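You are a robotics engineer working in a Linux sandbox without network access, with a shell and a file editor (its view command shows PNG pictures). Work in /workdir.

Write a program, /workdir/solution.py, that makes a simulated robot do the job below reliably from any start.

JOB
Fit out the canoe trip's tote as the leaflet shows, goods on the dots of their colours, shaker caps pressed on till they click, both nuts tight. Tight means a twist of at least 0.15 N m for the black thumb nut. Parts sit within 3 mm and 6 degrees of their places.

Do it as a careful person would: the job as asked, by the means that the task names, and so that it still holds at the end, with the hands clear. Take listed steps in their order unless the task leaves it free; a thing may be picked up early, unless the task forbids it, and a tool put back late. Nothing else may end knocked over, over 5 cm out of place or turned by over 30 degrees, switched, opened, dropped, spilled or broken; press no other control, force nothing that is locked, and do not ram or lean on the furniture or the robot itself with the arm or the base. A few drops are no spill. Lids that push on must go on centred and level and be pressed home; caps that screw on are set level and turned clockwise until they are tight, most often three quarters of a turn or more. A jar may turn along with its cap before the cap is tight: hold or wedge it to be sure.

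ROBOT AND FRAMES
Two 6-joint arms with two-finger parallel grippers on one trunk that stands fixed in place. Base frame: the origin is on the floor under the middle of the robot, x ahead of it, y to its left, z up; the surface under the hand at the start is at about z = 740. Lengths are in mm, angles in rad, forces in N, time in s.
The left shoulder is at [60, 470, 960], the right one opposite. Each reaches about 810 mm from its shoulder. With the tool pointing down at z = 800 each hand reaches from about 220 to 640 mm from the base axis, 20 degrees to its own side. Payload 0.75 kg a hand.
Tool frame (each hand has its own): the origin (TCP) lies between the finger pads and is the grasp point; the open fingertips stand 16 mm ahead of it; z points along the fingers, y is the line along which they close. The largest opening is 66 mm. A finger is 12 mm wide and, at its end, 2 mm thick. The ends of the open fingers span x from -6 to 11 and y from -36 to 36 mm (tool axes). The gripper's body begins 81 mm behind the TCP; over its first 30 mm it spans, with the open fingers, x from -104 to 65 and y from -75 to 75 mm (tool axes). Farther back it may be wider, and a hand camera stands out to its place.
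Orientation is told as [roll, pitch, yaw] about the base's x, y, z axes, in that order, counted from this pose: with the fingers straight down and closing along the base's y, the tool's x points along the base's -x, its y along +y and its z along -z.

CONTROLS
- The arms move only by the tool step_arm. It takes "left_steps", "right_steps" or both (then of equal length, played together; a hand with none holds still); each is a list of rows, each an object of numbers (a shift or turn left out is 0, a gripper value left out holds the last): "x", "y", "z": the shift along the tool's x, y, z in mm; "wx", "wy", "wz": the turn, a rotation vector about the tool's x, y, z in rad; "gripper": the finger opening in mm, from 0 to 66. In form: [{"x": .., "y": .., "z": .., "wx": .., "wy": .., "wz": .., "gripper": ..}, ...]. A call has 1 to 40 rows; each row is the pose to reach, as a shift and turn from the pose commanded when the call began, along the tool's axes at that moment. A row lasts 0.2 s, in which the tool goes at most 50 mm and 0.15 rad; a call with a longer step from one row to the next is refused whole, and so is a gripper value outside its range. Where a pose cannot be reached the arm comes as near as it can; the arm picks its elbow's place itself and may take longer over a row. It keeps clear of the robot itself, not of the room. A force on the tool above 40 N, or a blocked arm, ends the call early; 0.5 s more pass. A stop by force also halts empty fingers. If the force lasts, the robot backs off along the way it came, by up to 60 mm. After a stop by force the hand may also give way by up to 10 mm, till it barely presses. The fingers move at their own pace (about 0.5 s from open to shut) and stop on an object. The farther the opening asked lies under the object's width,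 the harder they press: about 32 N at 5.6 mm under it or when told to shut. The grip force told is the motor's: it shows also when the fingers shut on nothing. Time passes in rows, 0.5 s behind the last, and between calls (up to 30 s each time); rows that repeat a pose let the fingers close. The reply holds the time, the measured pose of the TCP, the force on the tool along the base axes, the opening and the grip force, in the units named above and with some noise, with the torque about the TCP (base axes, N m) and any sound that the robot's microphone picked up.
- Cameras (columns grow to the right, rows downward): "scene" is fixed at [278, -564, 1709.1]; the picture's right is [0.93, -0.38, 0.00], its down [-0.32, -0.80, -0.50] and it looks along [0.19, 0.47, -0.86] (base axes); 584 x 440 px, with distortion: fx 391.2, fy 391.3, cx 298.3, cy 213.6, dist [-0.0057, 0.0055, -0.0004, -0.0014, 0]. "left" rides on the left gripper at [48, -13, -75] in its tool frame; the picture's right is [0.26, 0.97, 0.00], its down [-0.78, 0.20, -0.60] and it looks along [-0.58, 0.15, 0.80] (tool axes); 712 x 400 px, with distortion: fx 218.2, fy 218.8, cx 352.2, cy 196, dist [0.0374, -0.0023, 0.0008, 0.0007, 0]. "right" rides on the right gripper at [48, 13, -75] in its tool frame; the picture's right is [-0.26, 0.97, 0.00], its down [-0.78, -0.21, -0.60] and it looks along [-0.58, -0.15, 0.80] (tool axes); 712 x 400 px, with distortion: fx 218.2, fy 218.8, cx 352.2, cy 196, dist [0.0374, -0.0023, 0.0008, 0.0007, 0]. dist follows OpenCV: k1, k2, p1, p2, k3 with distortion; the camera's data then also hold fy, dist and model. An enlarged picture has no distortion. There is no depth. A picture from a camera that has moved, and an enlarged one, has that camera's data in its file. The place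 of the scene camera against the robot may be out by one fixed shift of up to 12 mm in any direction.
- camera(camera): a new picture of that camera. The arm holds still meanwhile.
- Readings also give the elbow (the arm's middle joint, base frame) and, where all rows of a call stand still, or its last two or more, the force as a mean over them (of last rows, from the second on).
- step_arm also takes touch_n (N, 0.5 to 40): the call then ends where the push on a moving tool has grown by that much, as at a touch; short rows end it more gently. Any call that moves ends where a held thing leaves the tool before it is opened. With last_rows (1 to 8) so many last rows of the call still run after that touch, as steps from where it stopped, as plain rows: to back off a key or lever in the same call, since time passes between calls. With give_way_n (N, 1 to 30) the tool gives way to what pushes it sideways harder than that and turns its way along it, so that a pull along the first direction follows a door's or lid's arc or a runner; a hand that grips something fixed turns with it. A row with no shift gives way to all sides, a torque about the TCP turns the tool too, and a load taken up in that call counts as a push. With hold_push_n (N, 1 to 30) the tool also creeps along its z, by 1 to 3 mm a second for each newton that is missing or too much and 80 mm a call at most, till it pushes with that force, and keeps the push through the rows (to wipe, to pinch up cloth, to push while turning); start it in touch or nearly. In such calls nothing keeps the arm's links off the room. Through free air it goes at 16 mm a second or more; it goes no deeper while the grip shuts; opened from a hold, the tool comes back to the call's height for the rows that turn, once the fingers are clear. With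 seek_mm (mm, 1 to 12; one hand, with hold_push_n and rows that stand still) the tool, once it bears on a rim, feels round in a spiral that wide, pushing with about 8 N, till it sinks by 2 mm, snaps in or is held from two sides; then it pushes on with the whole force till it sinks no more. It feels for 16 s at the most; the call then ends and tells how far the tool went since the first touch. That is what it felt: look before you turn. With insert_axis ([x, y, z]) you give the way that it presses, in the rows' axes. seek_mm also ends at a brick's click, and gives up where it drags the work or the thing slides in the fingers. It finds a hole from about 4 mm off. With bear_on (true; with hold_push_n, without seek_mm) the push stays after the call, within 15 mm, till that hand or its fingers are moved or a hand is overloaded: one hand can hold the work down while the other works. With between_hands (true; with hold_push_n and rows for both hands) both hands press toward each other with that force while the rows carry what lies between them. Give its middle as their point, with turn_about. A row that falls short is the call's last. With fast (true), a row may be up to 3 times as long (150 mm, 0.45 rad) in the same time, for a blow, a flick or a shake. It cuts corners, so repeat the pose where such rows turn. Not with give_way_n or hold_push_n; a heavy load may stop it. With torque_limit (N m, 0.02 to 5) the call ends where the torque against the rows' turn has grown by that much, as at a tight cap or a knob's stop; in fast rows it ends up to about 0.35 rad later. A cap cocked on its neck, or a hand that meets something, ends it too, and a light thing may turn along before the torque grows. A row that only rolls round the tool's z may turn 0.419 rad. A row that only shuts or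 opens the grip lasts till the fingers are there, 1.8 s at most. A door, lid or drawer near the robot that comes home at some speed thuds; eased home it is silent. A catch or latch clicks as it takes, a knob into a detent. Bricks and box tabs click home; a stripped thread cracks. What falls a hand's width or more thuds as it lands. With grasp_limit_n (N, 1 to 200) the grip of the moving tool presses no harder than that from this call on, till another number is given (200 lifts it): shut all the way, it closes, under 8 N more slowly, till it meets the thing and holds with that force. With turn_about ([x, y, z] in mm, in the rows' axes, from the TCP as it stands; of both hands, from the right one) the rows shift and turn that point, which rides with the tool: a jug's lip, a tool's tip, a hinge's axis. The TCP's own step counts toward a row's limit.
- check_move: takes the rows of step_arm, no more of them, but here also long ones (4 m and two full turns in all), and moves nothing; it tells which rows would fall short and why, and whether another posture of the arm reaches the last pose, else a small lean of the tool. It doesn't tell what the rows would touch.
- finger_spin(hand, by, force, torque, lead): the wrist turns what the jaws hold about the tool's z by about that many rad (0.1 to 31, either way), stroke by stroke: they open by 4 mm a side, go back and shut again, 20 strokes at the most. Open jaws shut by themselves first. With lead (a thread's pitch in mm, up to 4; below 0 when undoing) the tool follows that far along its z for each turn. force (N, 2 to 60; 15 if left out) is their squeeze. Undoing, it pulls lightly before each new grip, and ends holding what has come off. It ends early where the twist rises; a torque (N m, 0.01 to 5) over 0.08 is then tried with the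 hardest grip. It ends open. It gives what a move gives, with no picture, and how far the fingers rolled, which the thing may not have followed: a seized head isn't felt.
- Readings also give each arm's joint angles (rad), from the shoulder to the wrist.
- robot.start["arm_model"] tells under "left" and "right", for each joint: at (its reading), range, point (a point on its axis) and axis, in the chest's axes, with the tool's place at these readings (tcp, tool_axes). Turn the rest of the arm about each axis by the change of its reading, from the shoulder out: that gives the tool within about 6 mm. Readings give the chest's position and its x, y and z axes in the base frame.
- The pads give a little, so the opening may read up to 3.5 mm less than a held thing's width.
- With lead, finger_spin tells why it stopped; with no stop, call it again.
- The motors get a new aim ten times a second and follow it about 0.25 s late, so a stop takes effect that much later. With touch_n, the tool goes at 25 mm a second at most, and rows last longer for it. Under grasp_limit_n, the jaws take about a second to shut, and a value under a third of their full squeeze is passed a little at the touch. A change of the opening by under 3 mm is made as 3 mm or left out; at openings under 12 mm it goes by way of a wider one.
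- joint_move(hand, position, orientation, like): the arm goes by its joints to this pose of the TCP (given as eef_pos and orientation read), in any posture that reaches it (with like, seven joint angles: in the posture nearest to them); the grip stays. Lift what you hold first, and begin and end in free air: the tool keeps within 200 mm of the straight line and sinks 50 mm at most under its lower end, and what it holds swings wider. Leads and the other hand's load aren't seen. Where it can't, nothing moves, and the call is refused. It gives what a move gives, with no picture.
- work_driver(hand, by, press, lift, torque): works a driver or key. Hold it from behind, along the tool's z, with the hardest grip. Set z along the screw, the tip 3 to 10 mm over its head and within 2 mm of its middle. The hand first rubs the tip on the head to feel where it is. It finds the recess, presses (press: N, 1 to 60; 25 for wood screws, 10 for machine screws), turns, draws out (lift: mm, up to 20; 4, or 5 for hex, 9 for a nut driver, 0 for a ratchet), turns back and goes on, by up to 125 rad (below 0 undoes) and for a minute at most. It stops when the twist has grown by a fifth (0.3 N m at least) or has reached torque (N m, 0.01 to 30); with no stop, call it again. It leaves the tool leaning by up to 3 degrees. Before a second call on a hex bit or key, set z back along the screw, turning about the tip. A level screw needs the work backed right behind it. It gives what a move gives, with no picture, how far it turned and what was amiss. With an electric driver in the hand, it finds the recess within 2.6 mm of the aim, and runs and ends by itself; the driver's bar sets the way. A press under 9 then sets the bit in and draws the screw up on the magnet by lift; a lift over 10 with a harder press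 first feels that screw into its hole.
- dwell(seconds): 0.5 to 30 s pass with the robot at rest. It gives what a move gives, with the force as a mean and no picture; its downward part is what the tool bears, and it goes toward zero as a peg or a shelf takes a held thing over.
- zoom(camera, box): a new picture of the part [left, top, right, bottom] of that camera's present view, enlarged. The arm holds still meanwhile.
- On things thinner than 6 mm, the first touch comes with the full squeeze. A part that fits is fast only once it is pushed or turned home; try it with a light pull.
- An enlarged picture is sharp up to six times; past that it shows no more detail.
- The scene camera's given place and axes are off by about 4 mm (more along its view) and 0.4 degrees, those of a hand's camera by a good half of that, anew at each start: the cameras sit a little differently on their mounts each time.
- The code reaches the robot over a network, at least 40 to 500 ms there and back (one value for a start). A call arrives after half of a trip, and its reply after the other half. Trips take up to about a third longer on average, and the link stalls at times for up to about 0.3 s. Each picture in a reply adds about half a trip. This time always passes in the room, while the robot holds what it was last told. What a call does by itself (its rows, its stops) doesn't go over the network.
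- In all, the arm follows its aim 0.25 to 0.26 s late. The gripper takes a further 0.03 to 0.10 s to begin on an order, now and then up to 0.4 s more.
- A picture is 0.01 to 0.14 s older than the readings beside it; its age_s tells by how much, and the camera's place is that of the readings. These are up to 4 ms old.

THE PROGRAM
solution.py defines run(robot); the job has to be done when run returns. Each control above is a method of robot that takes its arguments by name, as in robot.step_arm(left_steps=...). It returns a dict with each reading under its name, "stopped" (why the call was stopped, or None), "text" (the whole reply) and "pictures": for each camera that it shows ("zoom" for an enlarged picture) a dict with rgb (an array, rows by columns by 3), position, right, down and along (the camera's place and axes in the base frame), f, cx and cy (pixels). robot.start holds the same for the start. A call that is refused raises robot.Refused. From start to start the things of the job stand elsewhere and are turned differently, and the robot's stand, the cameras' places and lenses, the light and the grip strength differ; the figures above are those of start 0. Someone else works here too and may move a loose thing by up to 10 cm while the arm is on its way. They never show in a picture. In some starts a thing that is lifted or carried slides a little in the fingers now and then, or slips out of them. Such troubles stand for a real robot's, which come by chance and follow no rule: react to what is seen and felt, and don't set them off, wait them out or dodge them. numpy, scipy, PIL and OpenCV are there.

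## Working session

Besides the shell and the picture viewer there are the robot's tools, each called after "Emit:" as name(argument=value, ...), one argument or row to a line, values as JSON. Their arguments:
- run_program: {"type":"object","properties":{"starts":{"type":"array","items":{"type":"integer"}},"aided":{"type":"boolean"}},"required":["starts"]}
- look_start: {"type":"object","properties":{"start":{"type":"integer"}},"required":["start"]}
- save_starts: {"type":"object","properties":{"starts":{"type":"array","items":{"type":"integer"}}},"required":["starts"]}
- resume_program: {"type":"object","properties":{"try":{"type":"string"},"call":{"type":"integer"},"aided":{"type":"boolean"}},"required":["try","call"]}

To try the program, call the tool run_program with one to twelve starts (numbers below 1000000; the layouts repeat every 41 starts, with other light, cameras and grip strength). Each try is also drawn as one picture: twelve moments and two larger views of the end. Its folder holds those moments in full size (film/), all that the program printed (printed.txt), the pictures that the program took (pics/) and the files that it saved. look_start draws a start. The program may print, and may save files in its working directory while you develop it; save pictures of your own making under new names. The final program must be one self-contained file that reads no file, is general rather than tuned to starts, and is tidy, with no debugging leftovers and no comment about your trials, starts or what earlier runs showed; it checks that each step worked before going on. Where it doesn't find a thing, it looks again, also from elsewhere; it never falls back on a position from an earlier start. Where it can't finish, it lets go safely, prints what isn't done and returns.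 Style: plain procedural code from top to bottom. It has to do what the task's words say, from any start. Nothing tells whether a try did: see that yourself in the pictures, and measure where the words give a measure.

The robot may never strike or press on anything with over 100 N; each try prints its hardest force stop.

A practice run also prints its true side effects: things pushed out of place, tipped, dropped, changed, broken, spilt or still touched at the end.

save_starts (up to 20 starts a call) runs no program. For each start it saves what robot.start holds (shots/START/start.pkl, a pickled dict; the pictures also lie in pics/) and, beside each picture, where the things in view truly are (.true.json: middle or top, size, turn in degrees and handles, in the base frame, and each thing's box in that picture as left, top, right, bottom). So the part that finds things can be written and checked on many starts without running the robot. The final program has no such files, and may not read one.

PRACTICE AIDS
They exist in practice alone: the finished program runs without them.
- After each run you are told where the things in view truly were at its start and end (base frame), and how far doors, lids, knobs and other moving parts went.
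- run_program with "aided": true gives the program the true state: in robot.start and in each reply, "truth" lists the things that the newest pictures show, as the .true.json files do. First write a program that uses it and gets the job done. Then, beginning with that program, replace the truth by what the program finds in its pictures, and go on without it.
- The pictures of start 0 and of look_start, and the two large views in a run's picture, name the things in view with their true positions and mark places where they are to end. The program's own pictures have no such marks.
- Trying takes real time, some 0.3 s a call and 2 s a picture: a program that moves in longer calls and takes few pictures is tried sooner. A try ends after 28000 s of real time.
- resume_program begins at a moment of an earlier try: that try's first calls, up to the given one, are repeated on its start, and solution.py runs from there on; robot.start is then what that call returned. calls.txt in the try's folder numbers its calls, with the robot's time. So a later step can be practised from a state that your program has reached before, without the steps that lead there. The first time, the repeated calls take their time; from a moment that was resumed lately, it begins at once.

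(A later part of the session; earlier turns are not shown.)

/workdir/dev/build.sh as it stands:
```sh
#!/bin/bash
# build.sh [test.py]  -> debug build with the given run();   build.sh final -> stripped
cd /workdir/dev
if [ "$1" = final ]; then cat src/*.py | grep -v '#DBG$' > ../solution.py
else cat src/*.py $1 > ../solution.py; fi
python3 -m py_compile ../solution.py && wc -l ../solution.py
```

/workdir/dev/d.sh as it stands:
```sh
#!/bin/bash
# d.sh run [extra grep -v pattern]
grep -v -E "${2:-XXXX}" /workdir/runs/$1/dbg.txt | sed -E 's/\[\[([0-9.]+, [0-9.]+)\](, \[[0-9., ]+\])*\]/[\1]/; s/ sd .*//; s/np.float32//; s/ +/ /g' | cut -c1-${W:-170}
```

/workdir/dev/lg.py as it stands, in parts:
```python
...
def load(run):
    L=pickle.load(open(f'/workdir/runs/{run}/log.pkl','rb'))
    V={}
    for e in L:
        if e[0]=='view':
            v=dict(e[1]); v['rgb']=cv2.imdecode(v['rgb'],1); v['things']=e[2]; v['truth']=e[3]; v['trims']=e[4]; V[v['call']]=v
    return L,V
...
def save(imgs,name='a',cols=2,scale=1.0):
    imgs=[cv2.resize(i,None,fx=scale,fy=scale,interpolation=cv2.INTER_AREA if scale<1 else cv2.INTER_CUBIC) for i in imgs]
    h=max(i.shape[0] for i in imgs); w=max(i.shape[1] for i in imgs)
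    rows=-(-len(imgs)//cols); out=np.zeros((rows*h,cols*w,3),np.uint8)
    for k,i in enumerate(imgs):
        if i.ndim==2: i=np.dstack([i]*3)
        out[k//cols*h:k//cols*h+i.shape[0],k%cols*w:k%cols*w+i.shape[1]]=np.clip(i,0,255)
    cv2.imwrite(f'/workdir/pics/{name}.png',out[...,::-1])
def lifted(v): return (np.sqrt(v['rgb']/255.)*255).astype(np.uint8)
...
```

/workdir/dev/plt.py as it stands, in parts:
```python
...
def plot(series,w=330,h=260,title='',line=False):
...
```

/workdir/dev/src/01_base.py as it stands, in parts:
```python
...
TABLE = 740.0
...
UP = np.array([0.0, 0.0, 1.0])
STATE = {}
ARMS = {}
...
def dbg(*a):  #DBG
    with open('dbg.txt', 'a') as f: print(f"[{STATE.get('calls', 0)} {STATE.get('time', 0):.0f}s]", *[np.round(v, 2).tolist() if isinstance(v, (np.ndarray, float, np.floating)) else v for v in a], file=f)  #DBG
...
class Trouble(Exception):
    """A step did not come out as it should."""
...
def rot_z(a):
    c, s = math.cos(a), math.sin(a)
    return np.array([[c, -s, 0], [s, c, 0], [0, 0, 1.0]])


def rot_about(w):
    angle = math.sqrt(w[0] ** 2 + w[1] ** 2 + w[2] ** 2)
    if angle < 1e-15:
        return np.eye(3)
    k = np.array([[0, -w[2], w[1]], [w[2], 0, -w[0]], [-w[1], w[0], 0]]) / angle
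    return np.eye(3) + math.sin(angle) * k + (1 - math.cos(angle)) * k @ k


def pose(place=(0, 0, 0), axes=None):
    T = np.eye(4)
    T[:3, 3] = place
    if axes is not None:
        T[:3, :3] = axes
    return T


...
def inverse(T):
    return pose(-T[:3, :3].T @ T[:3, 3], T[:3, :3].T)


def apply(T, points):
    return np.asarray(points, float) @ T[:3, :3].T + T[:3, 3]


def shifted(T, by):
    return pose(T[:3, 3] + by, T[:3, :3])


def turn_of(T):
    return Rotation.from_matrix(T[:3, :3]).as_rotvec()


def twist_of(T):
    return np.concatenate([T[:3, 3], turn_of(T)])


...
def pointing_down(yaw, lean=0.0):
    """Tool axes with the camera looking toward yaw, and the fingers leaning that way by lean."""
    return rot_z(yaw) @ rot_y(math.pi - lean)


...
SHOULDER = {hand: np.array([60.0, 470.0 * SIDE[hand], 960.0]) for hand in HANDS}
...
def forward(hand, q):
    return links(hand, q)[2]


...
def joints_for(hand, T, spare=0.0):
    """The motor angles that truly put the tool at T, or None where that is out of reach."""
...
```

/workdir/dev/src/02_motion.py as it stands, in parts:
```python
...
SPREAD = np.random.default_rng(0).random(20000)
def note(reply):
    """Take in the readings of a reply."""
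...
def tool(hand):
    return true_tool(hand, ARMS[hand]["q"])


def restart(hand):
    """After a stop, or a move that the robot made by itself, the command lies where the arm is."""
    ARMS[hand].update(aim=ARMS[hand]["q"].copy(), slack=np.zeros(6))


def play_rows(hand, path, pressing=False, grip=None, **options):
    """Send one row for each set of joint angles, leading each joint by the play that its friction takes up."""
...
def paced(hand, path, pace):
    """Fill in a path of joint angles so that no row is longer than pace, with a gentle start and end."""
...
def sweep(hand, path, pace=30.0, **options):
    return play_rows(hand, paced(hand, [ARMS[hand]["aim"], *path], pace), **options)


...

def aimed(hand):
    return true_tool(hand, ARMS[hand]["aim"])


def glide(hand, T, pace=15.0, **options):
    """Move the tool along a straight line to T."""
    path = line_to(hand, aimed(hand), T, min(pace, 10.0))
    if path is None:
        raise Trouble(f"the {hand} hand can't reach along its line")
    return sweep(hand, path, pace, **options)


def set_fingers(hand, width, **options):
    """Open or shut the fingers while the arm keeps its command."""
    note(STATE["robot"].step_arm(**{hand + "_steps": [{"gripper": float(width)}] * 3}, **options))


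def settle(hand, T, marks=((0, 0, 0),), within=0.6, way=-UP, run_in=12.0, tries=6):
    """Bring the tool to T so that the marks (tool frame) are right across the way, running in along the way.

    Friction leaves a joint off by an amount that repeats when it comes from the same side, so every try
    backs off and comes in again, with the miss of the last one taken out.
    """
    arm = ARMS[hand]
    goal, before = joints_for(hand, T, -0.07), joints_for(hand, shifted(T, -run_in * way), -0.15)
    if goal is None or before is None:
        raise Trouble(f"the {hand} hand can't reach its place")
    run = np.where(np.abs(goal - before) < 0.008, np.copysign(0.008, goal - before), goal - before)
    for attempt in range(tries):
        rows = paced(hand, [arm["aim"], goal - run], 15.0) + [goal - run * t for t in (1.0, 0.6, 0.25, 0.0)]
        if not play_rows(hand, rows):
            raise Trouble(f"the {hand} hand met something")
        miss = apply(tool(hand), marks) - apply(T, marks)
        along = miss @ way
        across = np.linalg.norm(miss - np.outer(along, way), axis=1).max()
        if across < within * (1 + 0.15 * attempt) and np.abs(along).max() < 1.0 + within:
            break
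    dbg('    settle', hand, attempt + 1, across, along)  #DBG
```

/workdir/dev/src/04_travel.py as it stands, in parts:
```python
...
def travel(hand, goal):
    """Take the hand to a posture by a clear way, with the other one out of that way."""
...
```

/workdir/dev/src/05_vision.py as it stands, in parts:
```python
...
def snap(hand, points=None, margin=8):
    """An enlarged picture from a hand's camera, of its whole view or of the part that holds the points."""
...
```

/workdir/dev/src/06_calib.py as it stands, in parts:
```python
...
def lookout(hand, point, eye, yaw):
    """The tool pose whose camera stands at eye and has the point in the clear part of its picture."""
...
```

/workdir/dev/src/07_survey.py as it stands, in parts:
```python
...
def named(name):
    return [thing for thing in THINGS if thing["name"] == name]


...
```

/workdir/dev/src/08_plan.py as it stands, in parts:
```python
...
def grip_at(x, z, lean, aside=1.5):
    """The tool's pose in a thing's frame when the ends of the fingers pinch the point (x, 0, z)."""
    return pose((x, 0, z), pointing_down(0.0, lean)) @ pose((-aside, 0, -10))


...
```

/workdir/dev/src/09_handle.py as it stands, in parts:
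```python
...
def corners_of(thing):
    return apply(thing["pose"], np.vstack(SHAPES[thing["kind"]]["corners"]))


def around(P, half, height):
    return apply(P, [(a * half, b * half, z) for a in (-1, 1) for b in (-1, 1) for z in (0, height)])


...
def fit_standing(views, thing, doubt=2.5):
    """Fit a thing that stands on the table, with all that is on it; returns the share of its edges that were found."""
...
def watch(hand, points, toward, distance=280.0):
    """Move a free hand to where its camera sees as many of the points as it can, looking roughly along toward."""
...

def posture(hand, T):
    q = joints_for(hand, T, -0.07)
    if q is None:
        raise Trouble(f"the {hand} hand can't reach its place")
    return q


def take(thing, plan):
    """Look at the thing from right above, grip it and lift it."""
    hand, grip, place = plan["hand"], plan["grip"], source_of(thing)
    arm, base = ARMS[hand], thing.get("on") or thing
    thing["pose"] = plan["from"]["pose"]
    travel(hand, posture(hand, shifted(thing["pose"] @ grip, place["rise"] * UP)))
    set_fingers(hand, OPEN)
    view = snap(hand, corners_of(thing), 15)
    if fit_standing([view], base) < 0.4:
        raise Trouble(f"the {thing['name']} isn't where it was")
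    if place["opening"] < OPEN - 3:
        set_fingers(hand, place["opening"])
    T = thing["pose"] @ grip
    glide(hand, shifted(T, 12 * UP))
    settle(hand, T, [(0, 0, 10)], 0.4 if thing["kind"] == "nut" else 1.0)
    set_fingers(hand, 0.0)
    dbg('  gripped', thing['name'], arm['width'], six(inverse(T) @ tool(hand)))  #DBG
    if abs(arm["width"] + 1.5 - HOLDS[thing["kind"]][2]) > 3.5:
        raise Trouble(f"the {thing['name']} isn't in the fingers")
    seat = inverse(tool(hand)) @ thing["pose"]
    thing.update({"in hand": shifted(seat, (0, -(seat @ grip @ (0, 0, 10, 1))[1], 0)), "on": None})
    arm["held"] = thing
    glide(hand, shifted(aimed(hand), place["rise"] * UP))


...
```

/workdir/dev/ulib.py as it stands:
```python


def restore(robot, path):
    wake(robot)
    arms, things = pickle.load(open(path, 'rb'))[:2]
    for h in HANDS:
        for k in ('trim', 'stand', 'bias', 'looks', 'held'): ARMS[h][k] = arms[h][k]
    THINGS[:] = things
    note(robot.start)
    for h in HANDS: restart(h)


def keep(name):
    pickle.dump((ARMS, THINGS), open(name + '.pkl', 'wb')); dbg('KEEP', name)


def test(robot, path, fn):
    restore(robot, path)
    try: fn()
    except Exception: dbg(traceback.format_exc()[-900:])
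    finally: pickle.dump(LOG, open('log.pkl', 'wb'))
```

```bash
cd /workdir/dev; python3 -W ignore - <<'EOF'
from lg import *; from plt import plot
o=pickle.load(open('/workdir/runs/019_start4/fr.pkl','rb'))
arms,_=pickle.load(open('/workdir/runs/014_start4/state2.pkl','rb')); ARMS.update(arms)
q0=joints_for('left', pose((430, 90, 960), pointing_down(-0.8, 0.2))); print(q0)
np.set_printoptions(precision=1,suppress=True,linewidth=200)
R=rot_z(-q0[0])
for k in ('r1','r3','r1big','dither'):
    e=np.array([(forward('left',q0+m)[:3,3]-forward('left',q0+c)[:3,3])@R for c,m in o[k]]); print(k,e[1:].std(0).round(2)); print(e.T)
EOF
grep -n "joint angles" ../runs/019_start4/printed.txt | head -2
```

```text
[ 0.81176147  0.48431136  1.22495202 -0.01655011  1.21353471  0.03718198]
r1 [0.9 0.9 1.7]
[[4.7 7.  4.8 4.4 5.4 5.2 5.  4.3 4.9 6.3 4.5 5.6 3.5 4.2 5.2 5.9]
 [3.8 2.2 3.6 2.6 3.  1.4 2.1 0.7 1.3 2.6 1.  1.3 2.4 3.  3.8 1.9]
 [6.2 7.4 5.  3.4 1.4 7.9 5.6 5.9 6.7 6.8 7.8 6.1 4.3 5.5 3.9 5.9]]
r3 [0.7 0.7 0.9]
[[5.8 3.3 5.9 4.8 4.8 4.9 4.9 4.3 5.3 4.  4.7 5.2 5.1 5.  3.5 4.1]
 [2.7 3.2 0.8 1.9 1.9 1.5 1.2 2.7 3.1 2.7 2.8 1.6 3.  2.1 2.7 1.8]
 [5.7 5.2 6.1 6.1 5.2 5.7 5.9 7.  5.9 3.1 5.8 5.7 5.5 5.2 3.8 6.1]]
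r1big [1.4 1.4 1.4]
[[ 5.6  4.   6.5  6.   3.3  6.3  5.6  2.2  3.8  5.8  3.6  6.   7.   3.8  6.4  5.6]
 [ 1.5  0.3 -0.7 -0.5  0.6  2.9  1.1  0.9  2.   1.6  1.5  2.   3.5  0.2  3.2  4.3]
 [ 7.3  3.4  4.6  6.9  2.9  3.8  6.1  7.   5.5  7.2  7.2  7.   6.1  6.3  6.6  6.1]]
dither [0.9 0.9 1.8]
[[ 1.   3.8  5.2  2.9  3.2  3.6  4.   3.1  3.1  4.1  3.1  4.2  4.1  1.1  2.8  4.7]
 [ 1.   0.9 -1.1 -1.1  0.6  0.4 -1.7 -0.3 -1.1 -0.8 -1.5 -1.2 -0.6 -2.2  0.4 -2. ]
 [-4.  -4.  -3.9 -7.3 -4.9 -5.8 -6.5 -6.7 -7.2 -5.1  0.1 -5.4 -5.7 -7.5 -5.8 -4.6]]
```

```bash
cd /workdir/dev; cat > u6.py <<'EOF'


def raw(hand, cmds):
    """rows to these absolute commanded joints"""
    c0 = STATE['cmd']; start = inverse(forward(hand, c0))
    rows = [dict(zip(("x", "y", "z", "wx", "wy", "wz"), map(float, twist_of(start @ forward(hand, c))))) for c in cmds]
    r = note(STATE['robot'].step_arm(**{hand + '_steps': rows}))
    STATE['cmd'] = cmds[-1]
    return rec(hand, r)


def rec(hand, r):
    return np.r_[STATE['cmd'], ARMS[hand]['q'], np.array(r[hand + '_joint angles'])[[0, 1, 3, 4, 5, 6]], r[hand + '_eef_pos'], r[hand + '_contact_force'], r[hand + '_wrist_torque']]


def main():
    hand = 'left'; out = {}
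    sweep(hand, [joints_for(hand, pose((430, 90, 960), pointing_down(-0.8, 0.2)))])
    q0 = ARMS[hand]['q'].copy(); STATE['cmd'] = q0.copy()
    out['hold'] = [raw(hand, [q0]) for _ in range(10)]
    out['dwell'] = [rec(hand, note(STATE['robot'].dwell(seconds=0.5))) for _ in range(10)]
    for j in range(5):
        A = np.eye(6)[j] * np.array([12, 24, 18, 14, 14, 10]) * 1e-3
        seq = list(np.linspace(0, 1, 4)) + list(np.linspace(1, -1, 20)) + list(np.linspace(-1, 1, 20)) + [0]
        out[j] = [raw(hand, [q0 + A * s]) for s in seq]
    pickle.dump(out, open('fr.pkl', 'wb'))


def run(robot):
    test(robot, '/workdir/runs/014_start4/state2.pkl', main)
EOF
./build.sh "ulib.py u6.py"
```

```text
1697 ../solution.py
```

Emit:
resume_program(
  try="014_start4",
  call=82,
)

```text
start 4: the program ran to its end; ended at 330 s after 246 calls; force stops 0; side effects: none; picture: runs/020_start4/film.png
truly, at the start (base frame, mm): plywood tote middle [429.0, 55.0, 828.0], turned -91.0 degrees; long divider middle [420.0, 270.0, 778.0], turned 0.0 degrees; short divider middle [420.0, 310.0, 778.0], turned 0.0 degrees; short divider middle [420.0, 350.0, 778.0], turned 0.0 degrees; short divider middle [420.0, 390.0, 778.0], turned 0.0 degrees; salt shaker middle [436.0, -265.0, 782.0], turned -25.0 degrees; pepper shaker middle [588.0, 95.0, 782.0], turned -56.0 degrees; cinnamon shaker middle [677.0, -338.0, 782.0], turned 11.0 degrees; chili shaker middle [536.0, -208.0, 782.0], turned -29.0 degrees; oil flask middle [368.0, -390.0, 797.0], turned 2.0 degrees; syrup flask middle [462.0, -141.0, 797.0], turned -5.0 degrees; soap flask middle [508.0, -364.0, 797.0], turned -173.0 degrees; match tin middle [648.0, -190.0, 787.0], turned -157.0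 degrees; carrying bar middle [286.0, 84.0, 748.0], turned 93.0 degrees; shaker cap middle [306.0, -138.0, 747.0], turned -161.0 degrees; shaker cap middle [325.0, -465.0, 747.0], turned -172.0 degrees
truly, at the end (base frame, mm): plywood tote middle [429.0, 55.0, 828.0], turned -91.0 degrees; long divider middle [420.0, 270.0, 778.0], turned 0.0 degrees; short divider middle [420.0, 310.0, 778.0], turned 0.0 degrees; short divider middle [420.0, 350.0, 778.0], turned 0.0 degrees; short divider middle [420.0, 390.0, 778.0], turned 0.0 degrees; salt shaker middle [436.0, -265.0, 782.0], turned -25.0 degrees; pepper shaker middle [588.0, 95.0, 782.0], turned -56.0 degrees; cinnamon shaker middle [677.0, -338.0, 782.0], turned 11.0 degrees; chili shaker middle [536.0, -208.0, 782.0], turned -29.0 degrees; oil flask middle [368.0, -390.0, 797.0], turned 2.0 degrees; syrup flask middle [462.0, -141.0, 797.0], turned -5.0 degrees; soap flask middle [508.0, -364.0, 797.0], turned -173.0 degrees; match tin middle [648.0, -190.0, 787.0], turned -157.0 degrees; carrying bar middle [286.0, 84.0, 748.0], turned 93.0 degrees; shaker cap middle [306.0, -138.0, 747.0], turned -161.0 degrees; shaker cap middle [325.0, -465.0, 747.0], turned -172.0 degrees
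```

```bash
cd /workdir/dev; python3 -W ignore - <<'EOF'
from lg import *; from plt import plot
o=pickle.load(open('/workdir/runs/020_start4/fr.pkl','rb'))
np.set_printoptions(precision=1,suppress=True,linewidth=200)
a=np.array(o['hold']+o['dwell']); b=a[0]
print('ik sd',(a[:,6:12]*1e3).std(0),'joint sd',(a[:,12:18]*1e3).std(0),'pos sd',a[:,18:21].std(0).round(2))
print(((a[:,6:12]-b[6:12])*1e3).T[[2,4]]); print(((a[:,12:18]-b[12:18])*1e3).T[[2,4]])
ims=[]
for j in range(5):
    a=np.array(o[j]); d=(a-b)*1e3
    ims.append(plot([np.c_[d[:,j],d[:,6+j]],np.c_[d[:,j],d[:,12+j]]],title=f'q{j+1}',line=True))
    print(j,'others ptp',np.ptp(d[:,12:18],axis=0))
save(ims,cols=3)
EOF
```

```text
ik sd [0.2 1.  2.3 0.1 1.  0.8] joint sd [0.9 1.  2.4 0.  0.4 0.9] pos sd [0.3 0.4 0.3]
[[ 0.   1.1 -0.1 -0.9 -2.1  1.3  0.4 -0.7 -1.1 -2.3 -3.1 -3.2 -3.2 -4.1 -4.6 -4.6 -5.5 -5.5 -5.9 -5.9]
 [ 0.  -2.4 -1.7 -1.4 -0.7 -4.4 -4.1 -3.5 -3.3 -2.7 -2.3 -2.6 -2.6 -2.2 -2.  -2.  -1.7 -1.7 -1.5 -1.5]]
[[ 0.  0.  0. -2. -2. -2. -4. -4. -4. -4. -6. -6. -6. -6. -6. -6. -6. -7. -7. -7.]
 [ 0.  0.  0.  0.  0.  0.  0.  0.  0.  0.  0.  0.  0.  0.  0.  0.  0.  0.  0. -2.]]
0 others ptp [16.  4.  7.  9. 14. 12.]
1 others ptp [ 5. 23.  7.  5. 16.  2.]
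2 others ptp [ 2.  5. 31.  7. 15.  0.]
3 others ptp [ 2.  2.  6. 19. 14.  0.]
4 others ptp [ 2.  2.  7.  5. 24.  0.]
```

View /workdir/pics/a.png

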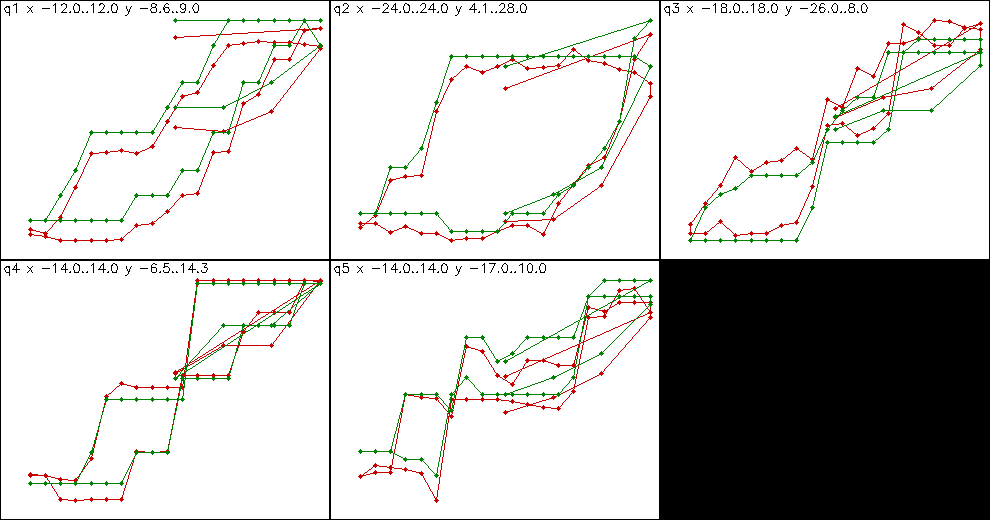

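```bash
cd /workdir/dev; python3 -W ignore - <<'EOF'
from lg import *; from plt import plot
o=pickle.load(open('/workdir/runs/020_start4/fr.pkl','rb'))
np.set_printoptions(precision=1,suppress=True,linewidth=220)
a=np.array(o['hold']+o['dwell']); b=a[0]
print((a[:,18:21]-b[18:21]).T); print(a[:,21:24].T)
a=np.array(o[0])[:30]; d=(a-b)*1e3
print('ik q5',d[:,10]); print('rd q5',d[:,16]); print('ik q3',d[:,8]); print('rd q3',d[:,14]); print((a[:,18:21]-b[18:21]).T[2]); print(a[:,25]*100)
EOF
```

```text
[[ 0.   0.1  0.2  0.3  0.4  0.5  0.6  0.7  0.7  0.8  0.9  0.8  0.8  0.9  0.9  0.9  1.   1.   1.   1. ]
 [ 0.  -0.2 -0.3 -0.4 -0.5 -0.3 -0.4 -0.5 -0.6 -0.7 -0.8 -1.  -1.  -1.1 -1.2 -1.2 -1.3 -1.3 -1.4 -1.4]
 [ 0.   0.1  0.2  0.2  0.3  0.2  0.2  0.3  0.3  0.4  0.4  0.8  0.8  0.8  0.8  0.8  0.8  0.8  0.8  0.8]]
[[-4.3 -3.5 -3.8 -4.2 -3.  -2.8 -3.6 -4.  -3.8 -3.3 -2.9 -1.7 -2.3 -1.7 -1.6 -2.8 -1.1 -0.6 -0.9 -1.2]
 [ 5.1  4.2  3.1  4.6  3.9  4.1  3.   2.5  2.7  3.7  2.   2.2  2.3  0.9  1.7  1.1  1.2  2.2  1.7  1.5]
 [-1.3 -1.7 -0.6 -0.6 -0.6 -0.5 -0.1  0.  -0.4 -0.1 -0.2 -0.8 -0.2 -0.2  0.7 -0.6 -0.7 -0.7 -1.   0.9]]
ik q5 [ -1.4  -3.2  -4.5  -3.7  -3.5  -3.3  -6.3  -6.3  -5.8  -6.2  -8.9  -8.6  -9.5  -9.8  -9.9 -11.3 -11.7 -11.6 -12.1 -11.9 -12.1 -12.1  -9.6  -4.8  -5.   -4.5  -4.5  -4.5  -4.5  -4.5]
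rd q5 [-2. -4. -4. -4. -4. -4. -4. -4. -4. -4. -7. -7. -7. -7. -7. -7. -9. -9. -9. -9. -9. -9. -7. -2. -2. -2. -2. -2. -2. -2.]
ik q3 [-6.3 -7.2 -5.3 -6.8 -7.3 -7.7 -5.6 -5.6 -6.9 -6.6 -5.7 -6.2 -5.  -4.8 -5.2 -2.8 -2.5 -2.5 -1.8 -2.2 -2.2 -2.1 -3.6 -2.4 -2.  -2.7 -2.7 -2.7 -2.7 -2.7]
rd q3 [-7. -7. -7. -7. -7. -7. -9. -9. -9. -9. -9. -7. -7. -7. -7. -7. -6. -6. -6. -6. -6. -6. -6. -6. -6. -6. -6. -6. -7. -7.]
[ 0.8  0.8  0.6  0.7  0.7  0.7  0.7  0.7  0.7  0.6  0.5  0.6  0.4  0.3  0.2  0.  -0.1 -0.1 -0.2 -0.2 -0.3 -0.3 -0.4 -0.5 -0.5 -0.4 -0.4 -0.4 -0.4 -0.4]
[ 2.  3.  8.  2.  5.  0.  2.  3.  2.  4.  0.  3.  3.  1.  7.  4.  7.  5.  2.  5.  3.  4. -4. -2. -2. -1. -2. -3. -3. -1.]
```

```bash
cd /workdir/dev; cat > u6.py <<'EOF'


def main():
    hand = 'left'; out = {}; rng = np.random.default_rng(0); arm = ARMS[hand]
    VAR = {'v1': (12, (8, 8, 8, 8, 8, 8), (1, .6, .25, 0)),
           'v2': (12, (8, 8, 8, 16, 16, 8), (1, .75, .5, .3, .12, 0)),
           'v3': (12, (0,) * 6, (1, .6, .25, 0)),
           'v4': (6, (6, 8, 8, 12, 12, 8), (1, .8, .6, .4, .2, 0)),
           'v5': (20, (12, 12, 12, 24, 24, 12), (1, .7, .4, .18, .05, 0)),
           'v6': (12, (8, 8, 8, 16, 16, 8), (1, .87, .74, .61, .48, .35, .23, .13, .05, 0))}
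    for k, T in enumerate((pose((430, 90, 960), pointing_down(-0.8, 0.2)), pose((400, 10, 950), pointing_down(0.3, 0.3)), pose((420, 300, 900), pointing_down(2.0, 0.0)))):
        sweep(hand, [joints_for(hand, T)])
        R = rot_z(math.atan2(*(T[:3, 3] - SHOULDER[hand])[1::-1]))
        for name, (rise, least, prof) in VAR.items():
            e = []
            for i in range(13):
                G = shifted(T, rng.uniform(-1, 1, 3))
                goal, before = joints_for(hand, G), joints_for(hand, shifted(G, rise * UP))
                least_ = np.array(least) * 1e-3
                run = np.where(np.abs(goal - before) < least_, np.copysign(least_, joints_for(hand, T) - joints_for(hand, shifted(T, rise * UP))), goal - before)
                play_rows(hand, paced(hand, [arm['aim'], goal - run], 15.0) + [goal - run * t for t in prof], pressing=True)
                e.append((apply(tool(hand), (0, 0, 10)) - apply(G, (0, 0, 10))) @ R)
            dbg(k, name, np.std(e[1:], 0), np.mean(e[1:], 0), e[0])


def run(robot):
    test(robot, '/workdir/runs/014_start4/state2.pkl', main)
EOF
./build.sh "ulib.py u6.py"
```

```text
1694 ../solution.py
```

Emit:
resume_program(
  try="014_start4",
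  call=82,
)

```text
start 4: the program ran to its end; ended at 631 s after 237 calls; force stops 0; side effects: none; picture: runs/021_start4/film.png
truly, at the start (base frame, mm): plywood tote middle [429.0, 55.0, 828.0], turned -91.0 degrees; long divider middle [420.0, 270.0, 778.0], turned 0.0 degrees; short divider middle [420.0, 310.0, 778.0], turned 0.0 degrees; short divider middle [420.0, 350.0, 778.0], turned 0.0 degrees; short divider middle [420.0, 390.0, 778.0], turned 0.0 degrees; salt shaker middle [436.0, -265.0, 782.0], turned -25.0 degrees; pepper shaker middle [588.0, 95.0, 782.0], turned -56.0 degrees; cinnamon shaker middle [677.0, -338.0, 782.0], turned 11.0 degrees; chili shaker middle [536.0, -208.0, 782.0], turned -29.0 degrees; oil flask middle [368.0, -390.0, 797.0], turned 2.0 degrees; syrup flask middle [462.0, -141.0, 797.0], turned -5.0 degrees; soap flask middle [508.0, -364.0, 797.0], turned -173.0 degrees; match tin middle [648.0, -190.0, 787.0], turned -157.0 degrees; carrying bar middle [286.0, 84.0, 748.0], turned 93.0 degrees; shaker cap middle [306.0, -138.0, 747.0], turned -161.0 degrees; shaker cap middle [325.0, -465.0, 747.0], turned -172.0 degrees
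truly, at the end (base frame, mm): plywood tote middle [429.0, 55.0, 828.0], turned -91.0 degrees; long divider middle [420.0, 270.0, 778.0], turned 0.0 degrees; short divider middle [420.0, 310.0, 778.0], turned 0.0 degrees; short divider middle [420.0, 350.0, 778.0], turned 0.0 degrees; short divider middle [420.0, 390.0, 778.0], turned 0.0 degrees; salt shaker middle [436.0, -265.0, 782.0], turned -25.0 degrees; pepper shaker middle [588.0, 95.0, 782.0], turned -56.0 degrees; cinnamon shaker middle [677.0, -338.0, 782.0], turned 11.0 degrees; chili shaker middle [536.0, -208.0, 782.0], turned -29.0 degrees; oil flask middle [368.0, -390.0, 797.0], turned 2.0 degrees; syrup flask middle [462.0, -141.0, 797.0], turned -5.0 degrees; soap flask middle [508.0, -364.0, 797.0], turned -173.0 degrees; match tin middle [648.0, -190.0, 787.0], turned -157.0 degrees; carrying bar middle [286.0, 84.0, 748.0], turned 93.0 degrees; shaker cap middle [306.0, -138.0, 747.0], turned -161.0 degrees; shaker cap middle [325.0, -465.0, 747.0], turned -172.0 degrees
```

```bash
cd /workdir/dev; ./d.sh 021_start4 | sort -k4,4 -s
```

```text
[15 151s] 0 v1 [0.77, 0.51, 0.88] [1.51, 0.28, -1.02] [1.9, 0.61, -0.29]
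[94 323s] 1 v1 [0.5, 0.3, 2.2] [1.27, -0.68, -0.77] [0.74, -0.56, -1.77]
[173 490s] 2 v1 [0.73, 0.75, 0.73] [-0.94, -0.37, -1.56] [-1.31, -0.99, -2.37]
[28 180s] 0 v2 [0.71, 0.71, 1.39] [1.27, 0.55, -1.21] [0.66, -1.22, -3.95]
[107 349s] 1 v2 [0.48, 0.6, 3.01] [1.27, -0.69, 0.61] [0.83, 0.16, 1.15]
[186 516s] 2 v2 [0.33, 0.55, 0.67] [-0.9, -0.4, -2.2] [-1.53, -0.16, -1.66]
[41 201s] 0 v3 [0.73, 1.09, 0.73] [1.54, -0.67, -0.38] [1.28, -1.65, -2.03]
[120 370s] 1 v3 [0.47, 0.73, 1.72] [1.05, -0.72, -1.27] [1.11, -2.01, -1.07]
[199 537s] 2 v3 [0.73, 1.18, 0.71] [-0.83, -0.97, -1.98] [-1.01, -2.63, -2.78]
[54 228s] 0 v4 [0.58, 0.6, 1.22] [1.08, -0.62, -1.22] [0.57, -0.55, -0.85]
[133 396s] 1 v4 [0.4, 0.54, 0.91] [1.09, -0.69, -2.3] [1.6, -0.4, 0.01]
[212 564s] 2 v4 [0.61, 0.75, 0.93] [-1.18, -0.72, -2.99] [-0.65, 0.06, -2.03]
[67 259s] 0 v5 [0.5, 0.59, 0.66] [1.16, 0.44, -0.47] [0.77, -0.06, -1.27]
[146 428s] 1 v5 [0.56, 0.73, 0.56] [0.99, -1.24, -2.28] [1.79, -0.71, -2.37]
[225 595s] 2 v5 [0.6, 0.46, 0.65] [-1.03, -0.29, -2.46] [-1.16, -1.14, -2.45]
[80 298s] 0 v6 [0.73, 1.01, 1.52] [1.02, 0.42, -1.69] [1.68, -1.18, -1.96]
[159 464s] 1 v6 [0.38, 0.41, 2.11] [1.24, -0.96, -1.0] [1.36, -1.26, -2.12]
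[238 631s] 2 v6 [0.73, 0.52, 0.51] [-1.35, -0.35, -2.74] [-1.27, 0.35, -2.39]
```

```bash
cd /workdir/dev; python3 -W ignore - <<'EOF'
from lg import *; from plt import plot
o=pickle.load(open('/workdir/runs/020_start4/fr.pkl','rb'))
def jac(hand,q):
    T=forward(hand,q); J=[]
    for j in range(6):
        U=forward(hand,q+1e-5*np.eye(6)[j]); J.append(np.r_[(U[:3,3]-T[:3,3])/1e3,turn_of(pose(axes=U[:3,:3]@T[:3,:3].T))]/1e-5)
    return np.array(J).T
ims=[]
for j in range(5):
    a=np.array(o[j]); J=jac('left',a[0,6:12]); tau=a[:,21:27]@J; e=a[:,j]-a[:,12+j]
    p=np.polyfit(e,tau[:,j],1); print(j,'k',p[0].round(1),'corr',np.corrcoef(e,tau[:,j])[0,1].round(2),'tau range',tau[:,j].min().round(2),tau[:,j].max().round(2),'e range',(np.ptp(e)*1e3).round(1))
EOF
```

```text
0 k -36.4 corr -0.47 tau range -0.62 0.5 e range 14.0
1 k -34.5 corr -0.68 tau range -1.02 1.48 e range 36.8
2 k -138.4 corr -0.55 tau range -2.01 1.9 e range 17.6
3 k -6.7 corr -0.19 tau range -0.3 0.31 e range 13.1
4 k -82.9 corr -0.65 tau range -0.95 1.11 e range 15.8
```

```bash
cd /workdir/dev; python3 - <<'EOF'
p='/workdir/dev/src/02_motion.py'; s=open(p).read()
i=s.index('def settle(')
s=s[:i]+'''def settle(hand, T, marks, within, run_in=13.0):
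    """Bring the tool down to T so that the marks (tool frame) are right to within that much sideways.

    A joint stops most evenly when it has been running, so every try comes from above with a slight turn that
    keeps all joints moving. What is left of the miss is averaged over the tries and taken out.
    """
    arm, goal, middle = ARMS[hand], posture(hand, T), apply(T, np.mean(marks, axis=0))
    starts = [joints_for(hand, pose(middle + run_in * UP, rot_about(0.035 * turn - 0.0175)) @ pose(-middle) @ T, -0.15)
              for turn in SPREAD[:180].reshape(-1, 3)]
    run = max((goal - q for q in starts if q is not None), key=lambda run: np.abs(run / (5, 9, 9, 13, 13, 3)).min(), default=0 * goal)
    for attempt in range(14):
        rows = paced(hand, [arm["aim"], goal - run], 15.0) + [goal - run * t for t in (1.0, 0.72, 0.46, 0.24, 0.08, 0.0)]
        if not play_rows(hand, rows, pressing=True):
            raise Trouble(f"the {hand} hand met something")
        arm["aim"] = arm["aim"] + (arm["q"] - arm["aim"]) / min(attempt + 1.3, 4)
        miss = apply(tool(hand), marks) - apply(T, marks)
        allowed = within * (1 + 0.08 * attempt)
        if np.linalg.norm(miss[:, :2], axis=1).max() < allowed and np.abs(miss[:, 2]).max() < 0.6 + allowed:
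            break
    dbg('    settle', hand, attempt + 1, np.linalg.norm(miss[:, :2], axis=1).max(), miss[:, 2])  #DBG


'''
s=s.replace('''def aimed(hand):''','''def posture(hand, T):
    q = joints_for(hand, T, -0.07)
    if q is None:
        raise Trouble(f"the {hand} hand can't reach its place")
    return q


def aimed(hand):''')
open(p,'w').write(s)
p='/workdir/dev/src/09_handle.py'; s=open(p).read()
i=s.index('def posture('); j=s.index('def take(')
open(p,'w').write(s[:i]+s[j:])
EOF
cat > u6.py <<'EOF'


def raw(hand, cmds):
    c0 = STATE['cmd']; start = inverse(forward(hand, c0))
    rows = [dict(zip(("x", "y", "z", "wx", "wy", "wz"), map(float, twist_of(start @ forward(hand, c))))) for c in cmds]
    r = note(STATE['robot'].step_arm(**{hand + '_steps': rows}))
    if r['stopped']: dbg('stopped', r['stopped']); raise Trouble()
    STATE['cmd'] = cmds[-1]
    return np.r_[STATE['cmd'], ARMS[hand]['q'], r[hand + '_contact_force'], r[hand + '_wrist_torque']]


def main():
    hand = 'left'; arm = ARMS[hand]; out = []; rng = np.random.default_rng(0)
    bar = named('bar')[0]
    P = bar['pose']
    set_fingers(hand, 0)
    for lean in (0.0, 0.45):
        T = pose((420, 520, TABLE + 20), pointing_down(0.3, lean))
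        travel(hand, posture(hand, shifted(T, 20 * UP))); glide(hand, T)
        STATE['cmd'] = q0 = arm['q'].copy()
        try:
            for k in range(30):
                d = np.r_[rng.uniform(-1, 1, 2) * min(k, 5), -min(k + 2, rng.uniform(10, 20))]
                c = joints_for(hand, shifted(T, d))
                out.append(raw(hand, list(np.linspace(STATE['cmd'], c, 3)[1:]) + [c, c]))
        except Trouble: pass
        restart(hand); glide(hand, shifted(T, 40 * UP))
    pickle.dump(out, open('fr.pkl', 'wb'))
    set_fingers(hand, 36)
    for k, z in enumerate((7.5, 9.5, 11.5)):
        T = bar['pose'] @ grip_at(0, z, 0)
        travel(hand, posture(hand, shifted(T, 30 * UP)))
        fit_standing([snap(hand, corners_of(bar))], bar)
        T = bar['pose'] @ grip_at(0, z, 0)
        settle(hand, T, [(0, 0, 10)], 0.7)
        eye = apply(P, (-230 * np.sign(P[1, 0]), 0, 130))
        q = joints_for('right', lookout('right', P[:3, 3], eye, -math.pi / 2))
        watch('right', apply(P, [(x, y, z) for x in (-10, 10) for y in (-20, 20) for z in (2, 16)]), P[:3, 0], 260)
        snap('right', around(P, 25, 25), 0)
        for w in (24, 20, 16, 0):
            set_fingers(hand, w); dbg(z, w, arm['width'], tool(hand)[2, 3] - TABLE)
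            if w in (20, 0): snap('right', around(P, 25, 25), 0)
        set_fingers(hand, 36); glide(hand, shifted(T, 30 * UP))


def run(robot):
    test(robot, '/workdir/runs/014_start4/state2.pkl', main)
EOF
./build.sh "ulib.py u6.py"
```

```text
1713 ../solution.py
```

Emit:
resume_program(
  try="014_start4",
  call=82,
)

```text
start 4: the program ran to its end; ended at 154 s after 20 calls; force stops 1, the hardest at 40 N; side effects: none; picture: runs/022_start4/film.png
truly, at the start (base frame, mm): plywood tote middle [429.0, 55.0, 828.0], turned -91.0 degrees; long divider middle [420.0, 270.0, 778.0], turned 0.0 degrees; short divider middle [420.0, 310.0, 778.0], turned 0.0 degrees; short divider middle [420.0, 350.0, 778.0], turned 0.0 degrees; short divider middle [420.0, 390.0, 778.0], turned 0.0 degrees; salt shaker middle [436.0, -265.0, 782.0], turned -25.0 degrees; pepper shaker middle [588.0, 95.0, 782.0], turned -56.0 degrees; cinnamon shaker middle [677.0, -338.0, 782.0], turned 11.0 degrees; chili shaker middle [536.0, -208.0, 782.0], turned -29.0 degrees; oil flask middle [368.0, -390.0, 797.0], turned 2.0 degrees; syrup flask middle [462.0, -141.0, 797.0], turned -5.0 degrees; soap flask middle [508.0, -364.0, 797.0], turned -173.0 degrees; match tin middle [648.0, -190.0, 787.0], turned -157.0 degrees; carrying bar middle [286.0, 84.0, 748.0], turned 93.0 degrees; shaker cap middle [306.0, -138.0, 747.0], turned -161.0 degrees; shaker cap middle [325.0, -465.0, 747.0], turned -172.0 degrees
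truly, at the end (base frame, mm): plywood tote middle [429.0, 55.0, 828.0], turned -91.0 degrees; long divider middle [420.0, 270.0, 778.0], turned 0.0 degrees; short divider middle [420.0, 310.0, 778.0], turned 0.0 degrees; short divider middle [420.0, 350.0, 778.0], turned 0.0 degrees; short divider middle [420.0, 390.0, 778.0], turned 0.0 degrees; salt shaker middle [436.0, -265.0, 782.0], turned -25.0 degrees; pepper shaker middle [588.0, 95.0, 782.0], turned -56.0 degrees; cinnamon shaker middle [677.0, -338.0, 782.0], turned 11.0 degrees; chili shaker middle [536.0, -208.0, 782.0], turned -29.0 degrees; oil flask middle [368.0, -390.0, 797.0], turned 2.0 degrees; syrup flask middle [462.0, -141.0, 797.0], turned -5.0 degrees; soap flask middle [508.0, -364.0, 797.0], turned -173.0 degrees; match tin middle [648.0, -190.0, 787.0], turned -157.0 degrees; carrying bar middle [286.0, 84.0, 748.0], turned 93.0 degrees; shaker cap middle [306.0, -138.0, 747.0], turned -161.0 degrees; shaker cap middle [325.0, -465.0, 747.0], turned -172.0 degrees
```

```bash
cd /workdir/dev; ./d.sh 022_start4; cat >> lg.py <<'EOF'
def jac(hand,q):
    T=forward(hand,q); J=[]
    for j in range(6):
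        U=forward(hand,q+1e-5*np.eye(6)[j]); J.append(np.r_[(U[:3,3]-T[:3,3])/1e3,turn_of(pose(axes=U[:3,:3]@T[:3,:3].T))]/1e-5)
    return np.array(J).T
EOF
python3 -W ignore - <<'EOF'
from lg import *; from plt import plot
a=np.array(pickle.load(open('/workdir/runs/022_start4/fr.pkl','rb')))
tau=np.array([r[12:18]@jac('left',r[6:12]) for r in a]); e=a[:,:6]-a[:,6:12]
for part in (slice(0,30),slice(30,60)):
  for j in range(5):
    p=np.polyfit(e[part,j],tau[part,j],1); print(j,'k',p[0].round(1),'corr',np.corrcoef(e[part,j],tau[part,j])[0,1].round(2),'tau range',tau[part,j].min().round(2),tau[part,j].max().round(2),'e range',(np.ptp(e[part,j])*1e3).round(1))
print(a[:,14].round())
L,V=load('022_start4'); save([lifted(v) for v in V.values() if v['hand']=='right'],cols=3,scale=0.7)
EOF
```

```text
[20 152s] stopped stopped in row 4 (left hand): the force on the tool passed its limit at 40 N (the readings are from after the stop); the commanded pose is now the measu
[21 154s] !! left ['stops so far: 1, the hardest at 40 N']
[21 154s] Traceback (most recent call last):
 File "solution.py", line 1664, in test
 try: fn()
 ~~^^
 File "solution.py", line 1685, in main
 travel(hand, posture(hand, shifted(T, 20 * UP))); glide(hand, T)
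 ~~~~~~~^^^^^^^^^^^^^^^^^^^^^^^^^^^
 File "solution.py", line 304, in posture
 raise Trouble(f"the {hand} hand can't reach its place")
<run_path>.Trouble: the left hand can't reach its place
Traceback (most recent call last):
  File "<stdin>", line 2, in <module>
FileNotFoundError: [Errno 2] No such file or directory: '/workdir/runs/022_start4/fr.pkl'
```

```bash
cd /workdir; ls; ls dev dev/src; wc -l dev/src/*.py
```

```text
__pycache__
dev
pics
runs
shots
solution.py
start0
dev:
build.sh
cal1.py
cal2.py
d.sh
dry.py
geo.py
kin.py
lay.py
lg.py
lib0.py
meas1.py
meas2.py
mont.py
mv0.py
mv1.py
plt.py
pnp.py
src
sv1.py
sv2.py
sv3.py
t1.py
t2.py
t3.py
t4.py
t5.py
u1.py
u2.py
u3.py
u4.py
u5.py
u6.py
ulib.py

dev/src:
01_base.py
02_motion.py
03_shapes.py
04_travel.py
05_vision.py
06_calib.py
07_survey.py
08_plan.py
09_handle.py
10_steps.py
  194 dev/src/01_base.py
  152 dev/src/02_motion.py
  218 dev/src/03_shapes.py
  148 dev/src/04_travel.py
  220 dev/src/05_vision.py
  174 dev/src/06_calib.py
  179 dev/src/07_survey.py
  126 dev/src/08_plan.py
  108 dev/src/09_handle.py
  126 dev/src/10_steps.py
 1645 total
```

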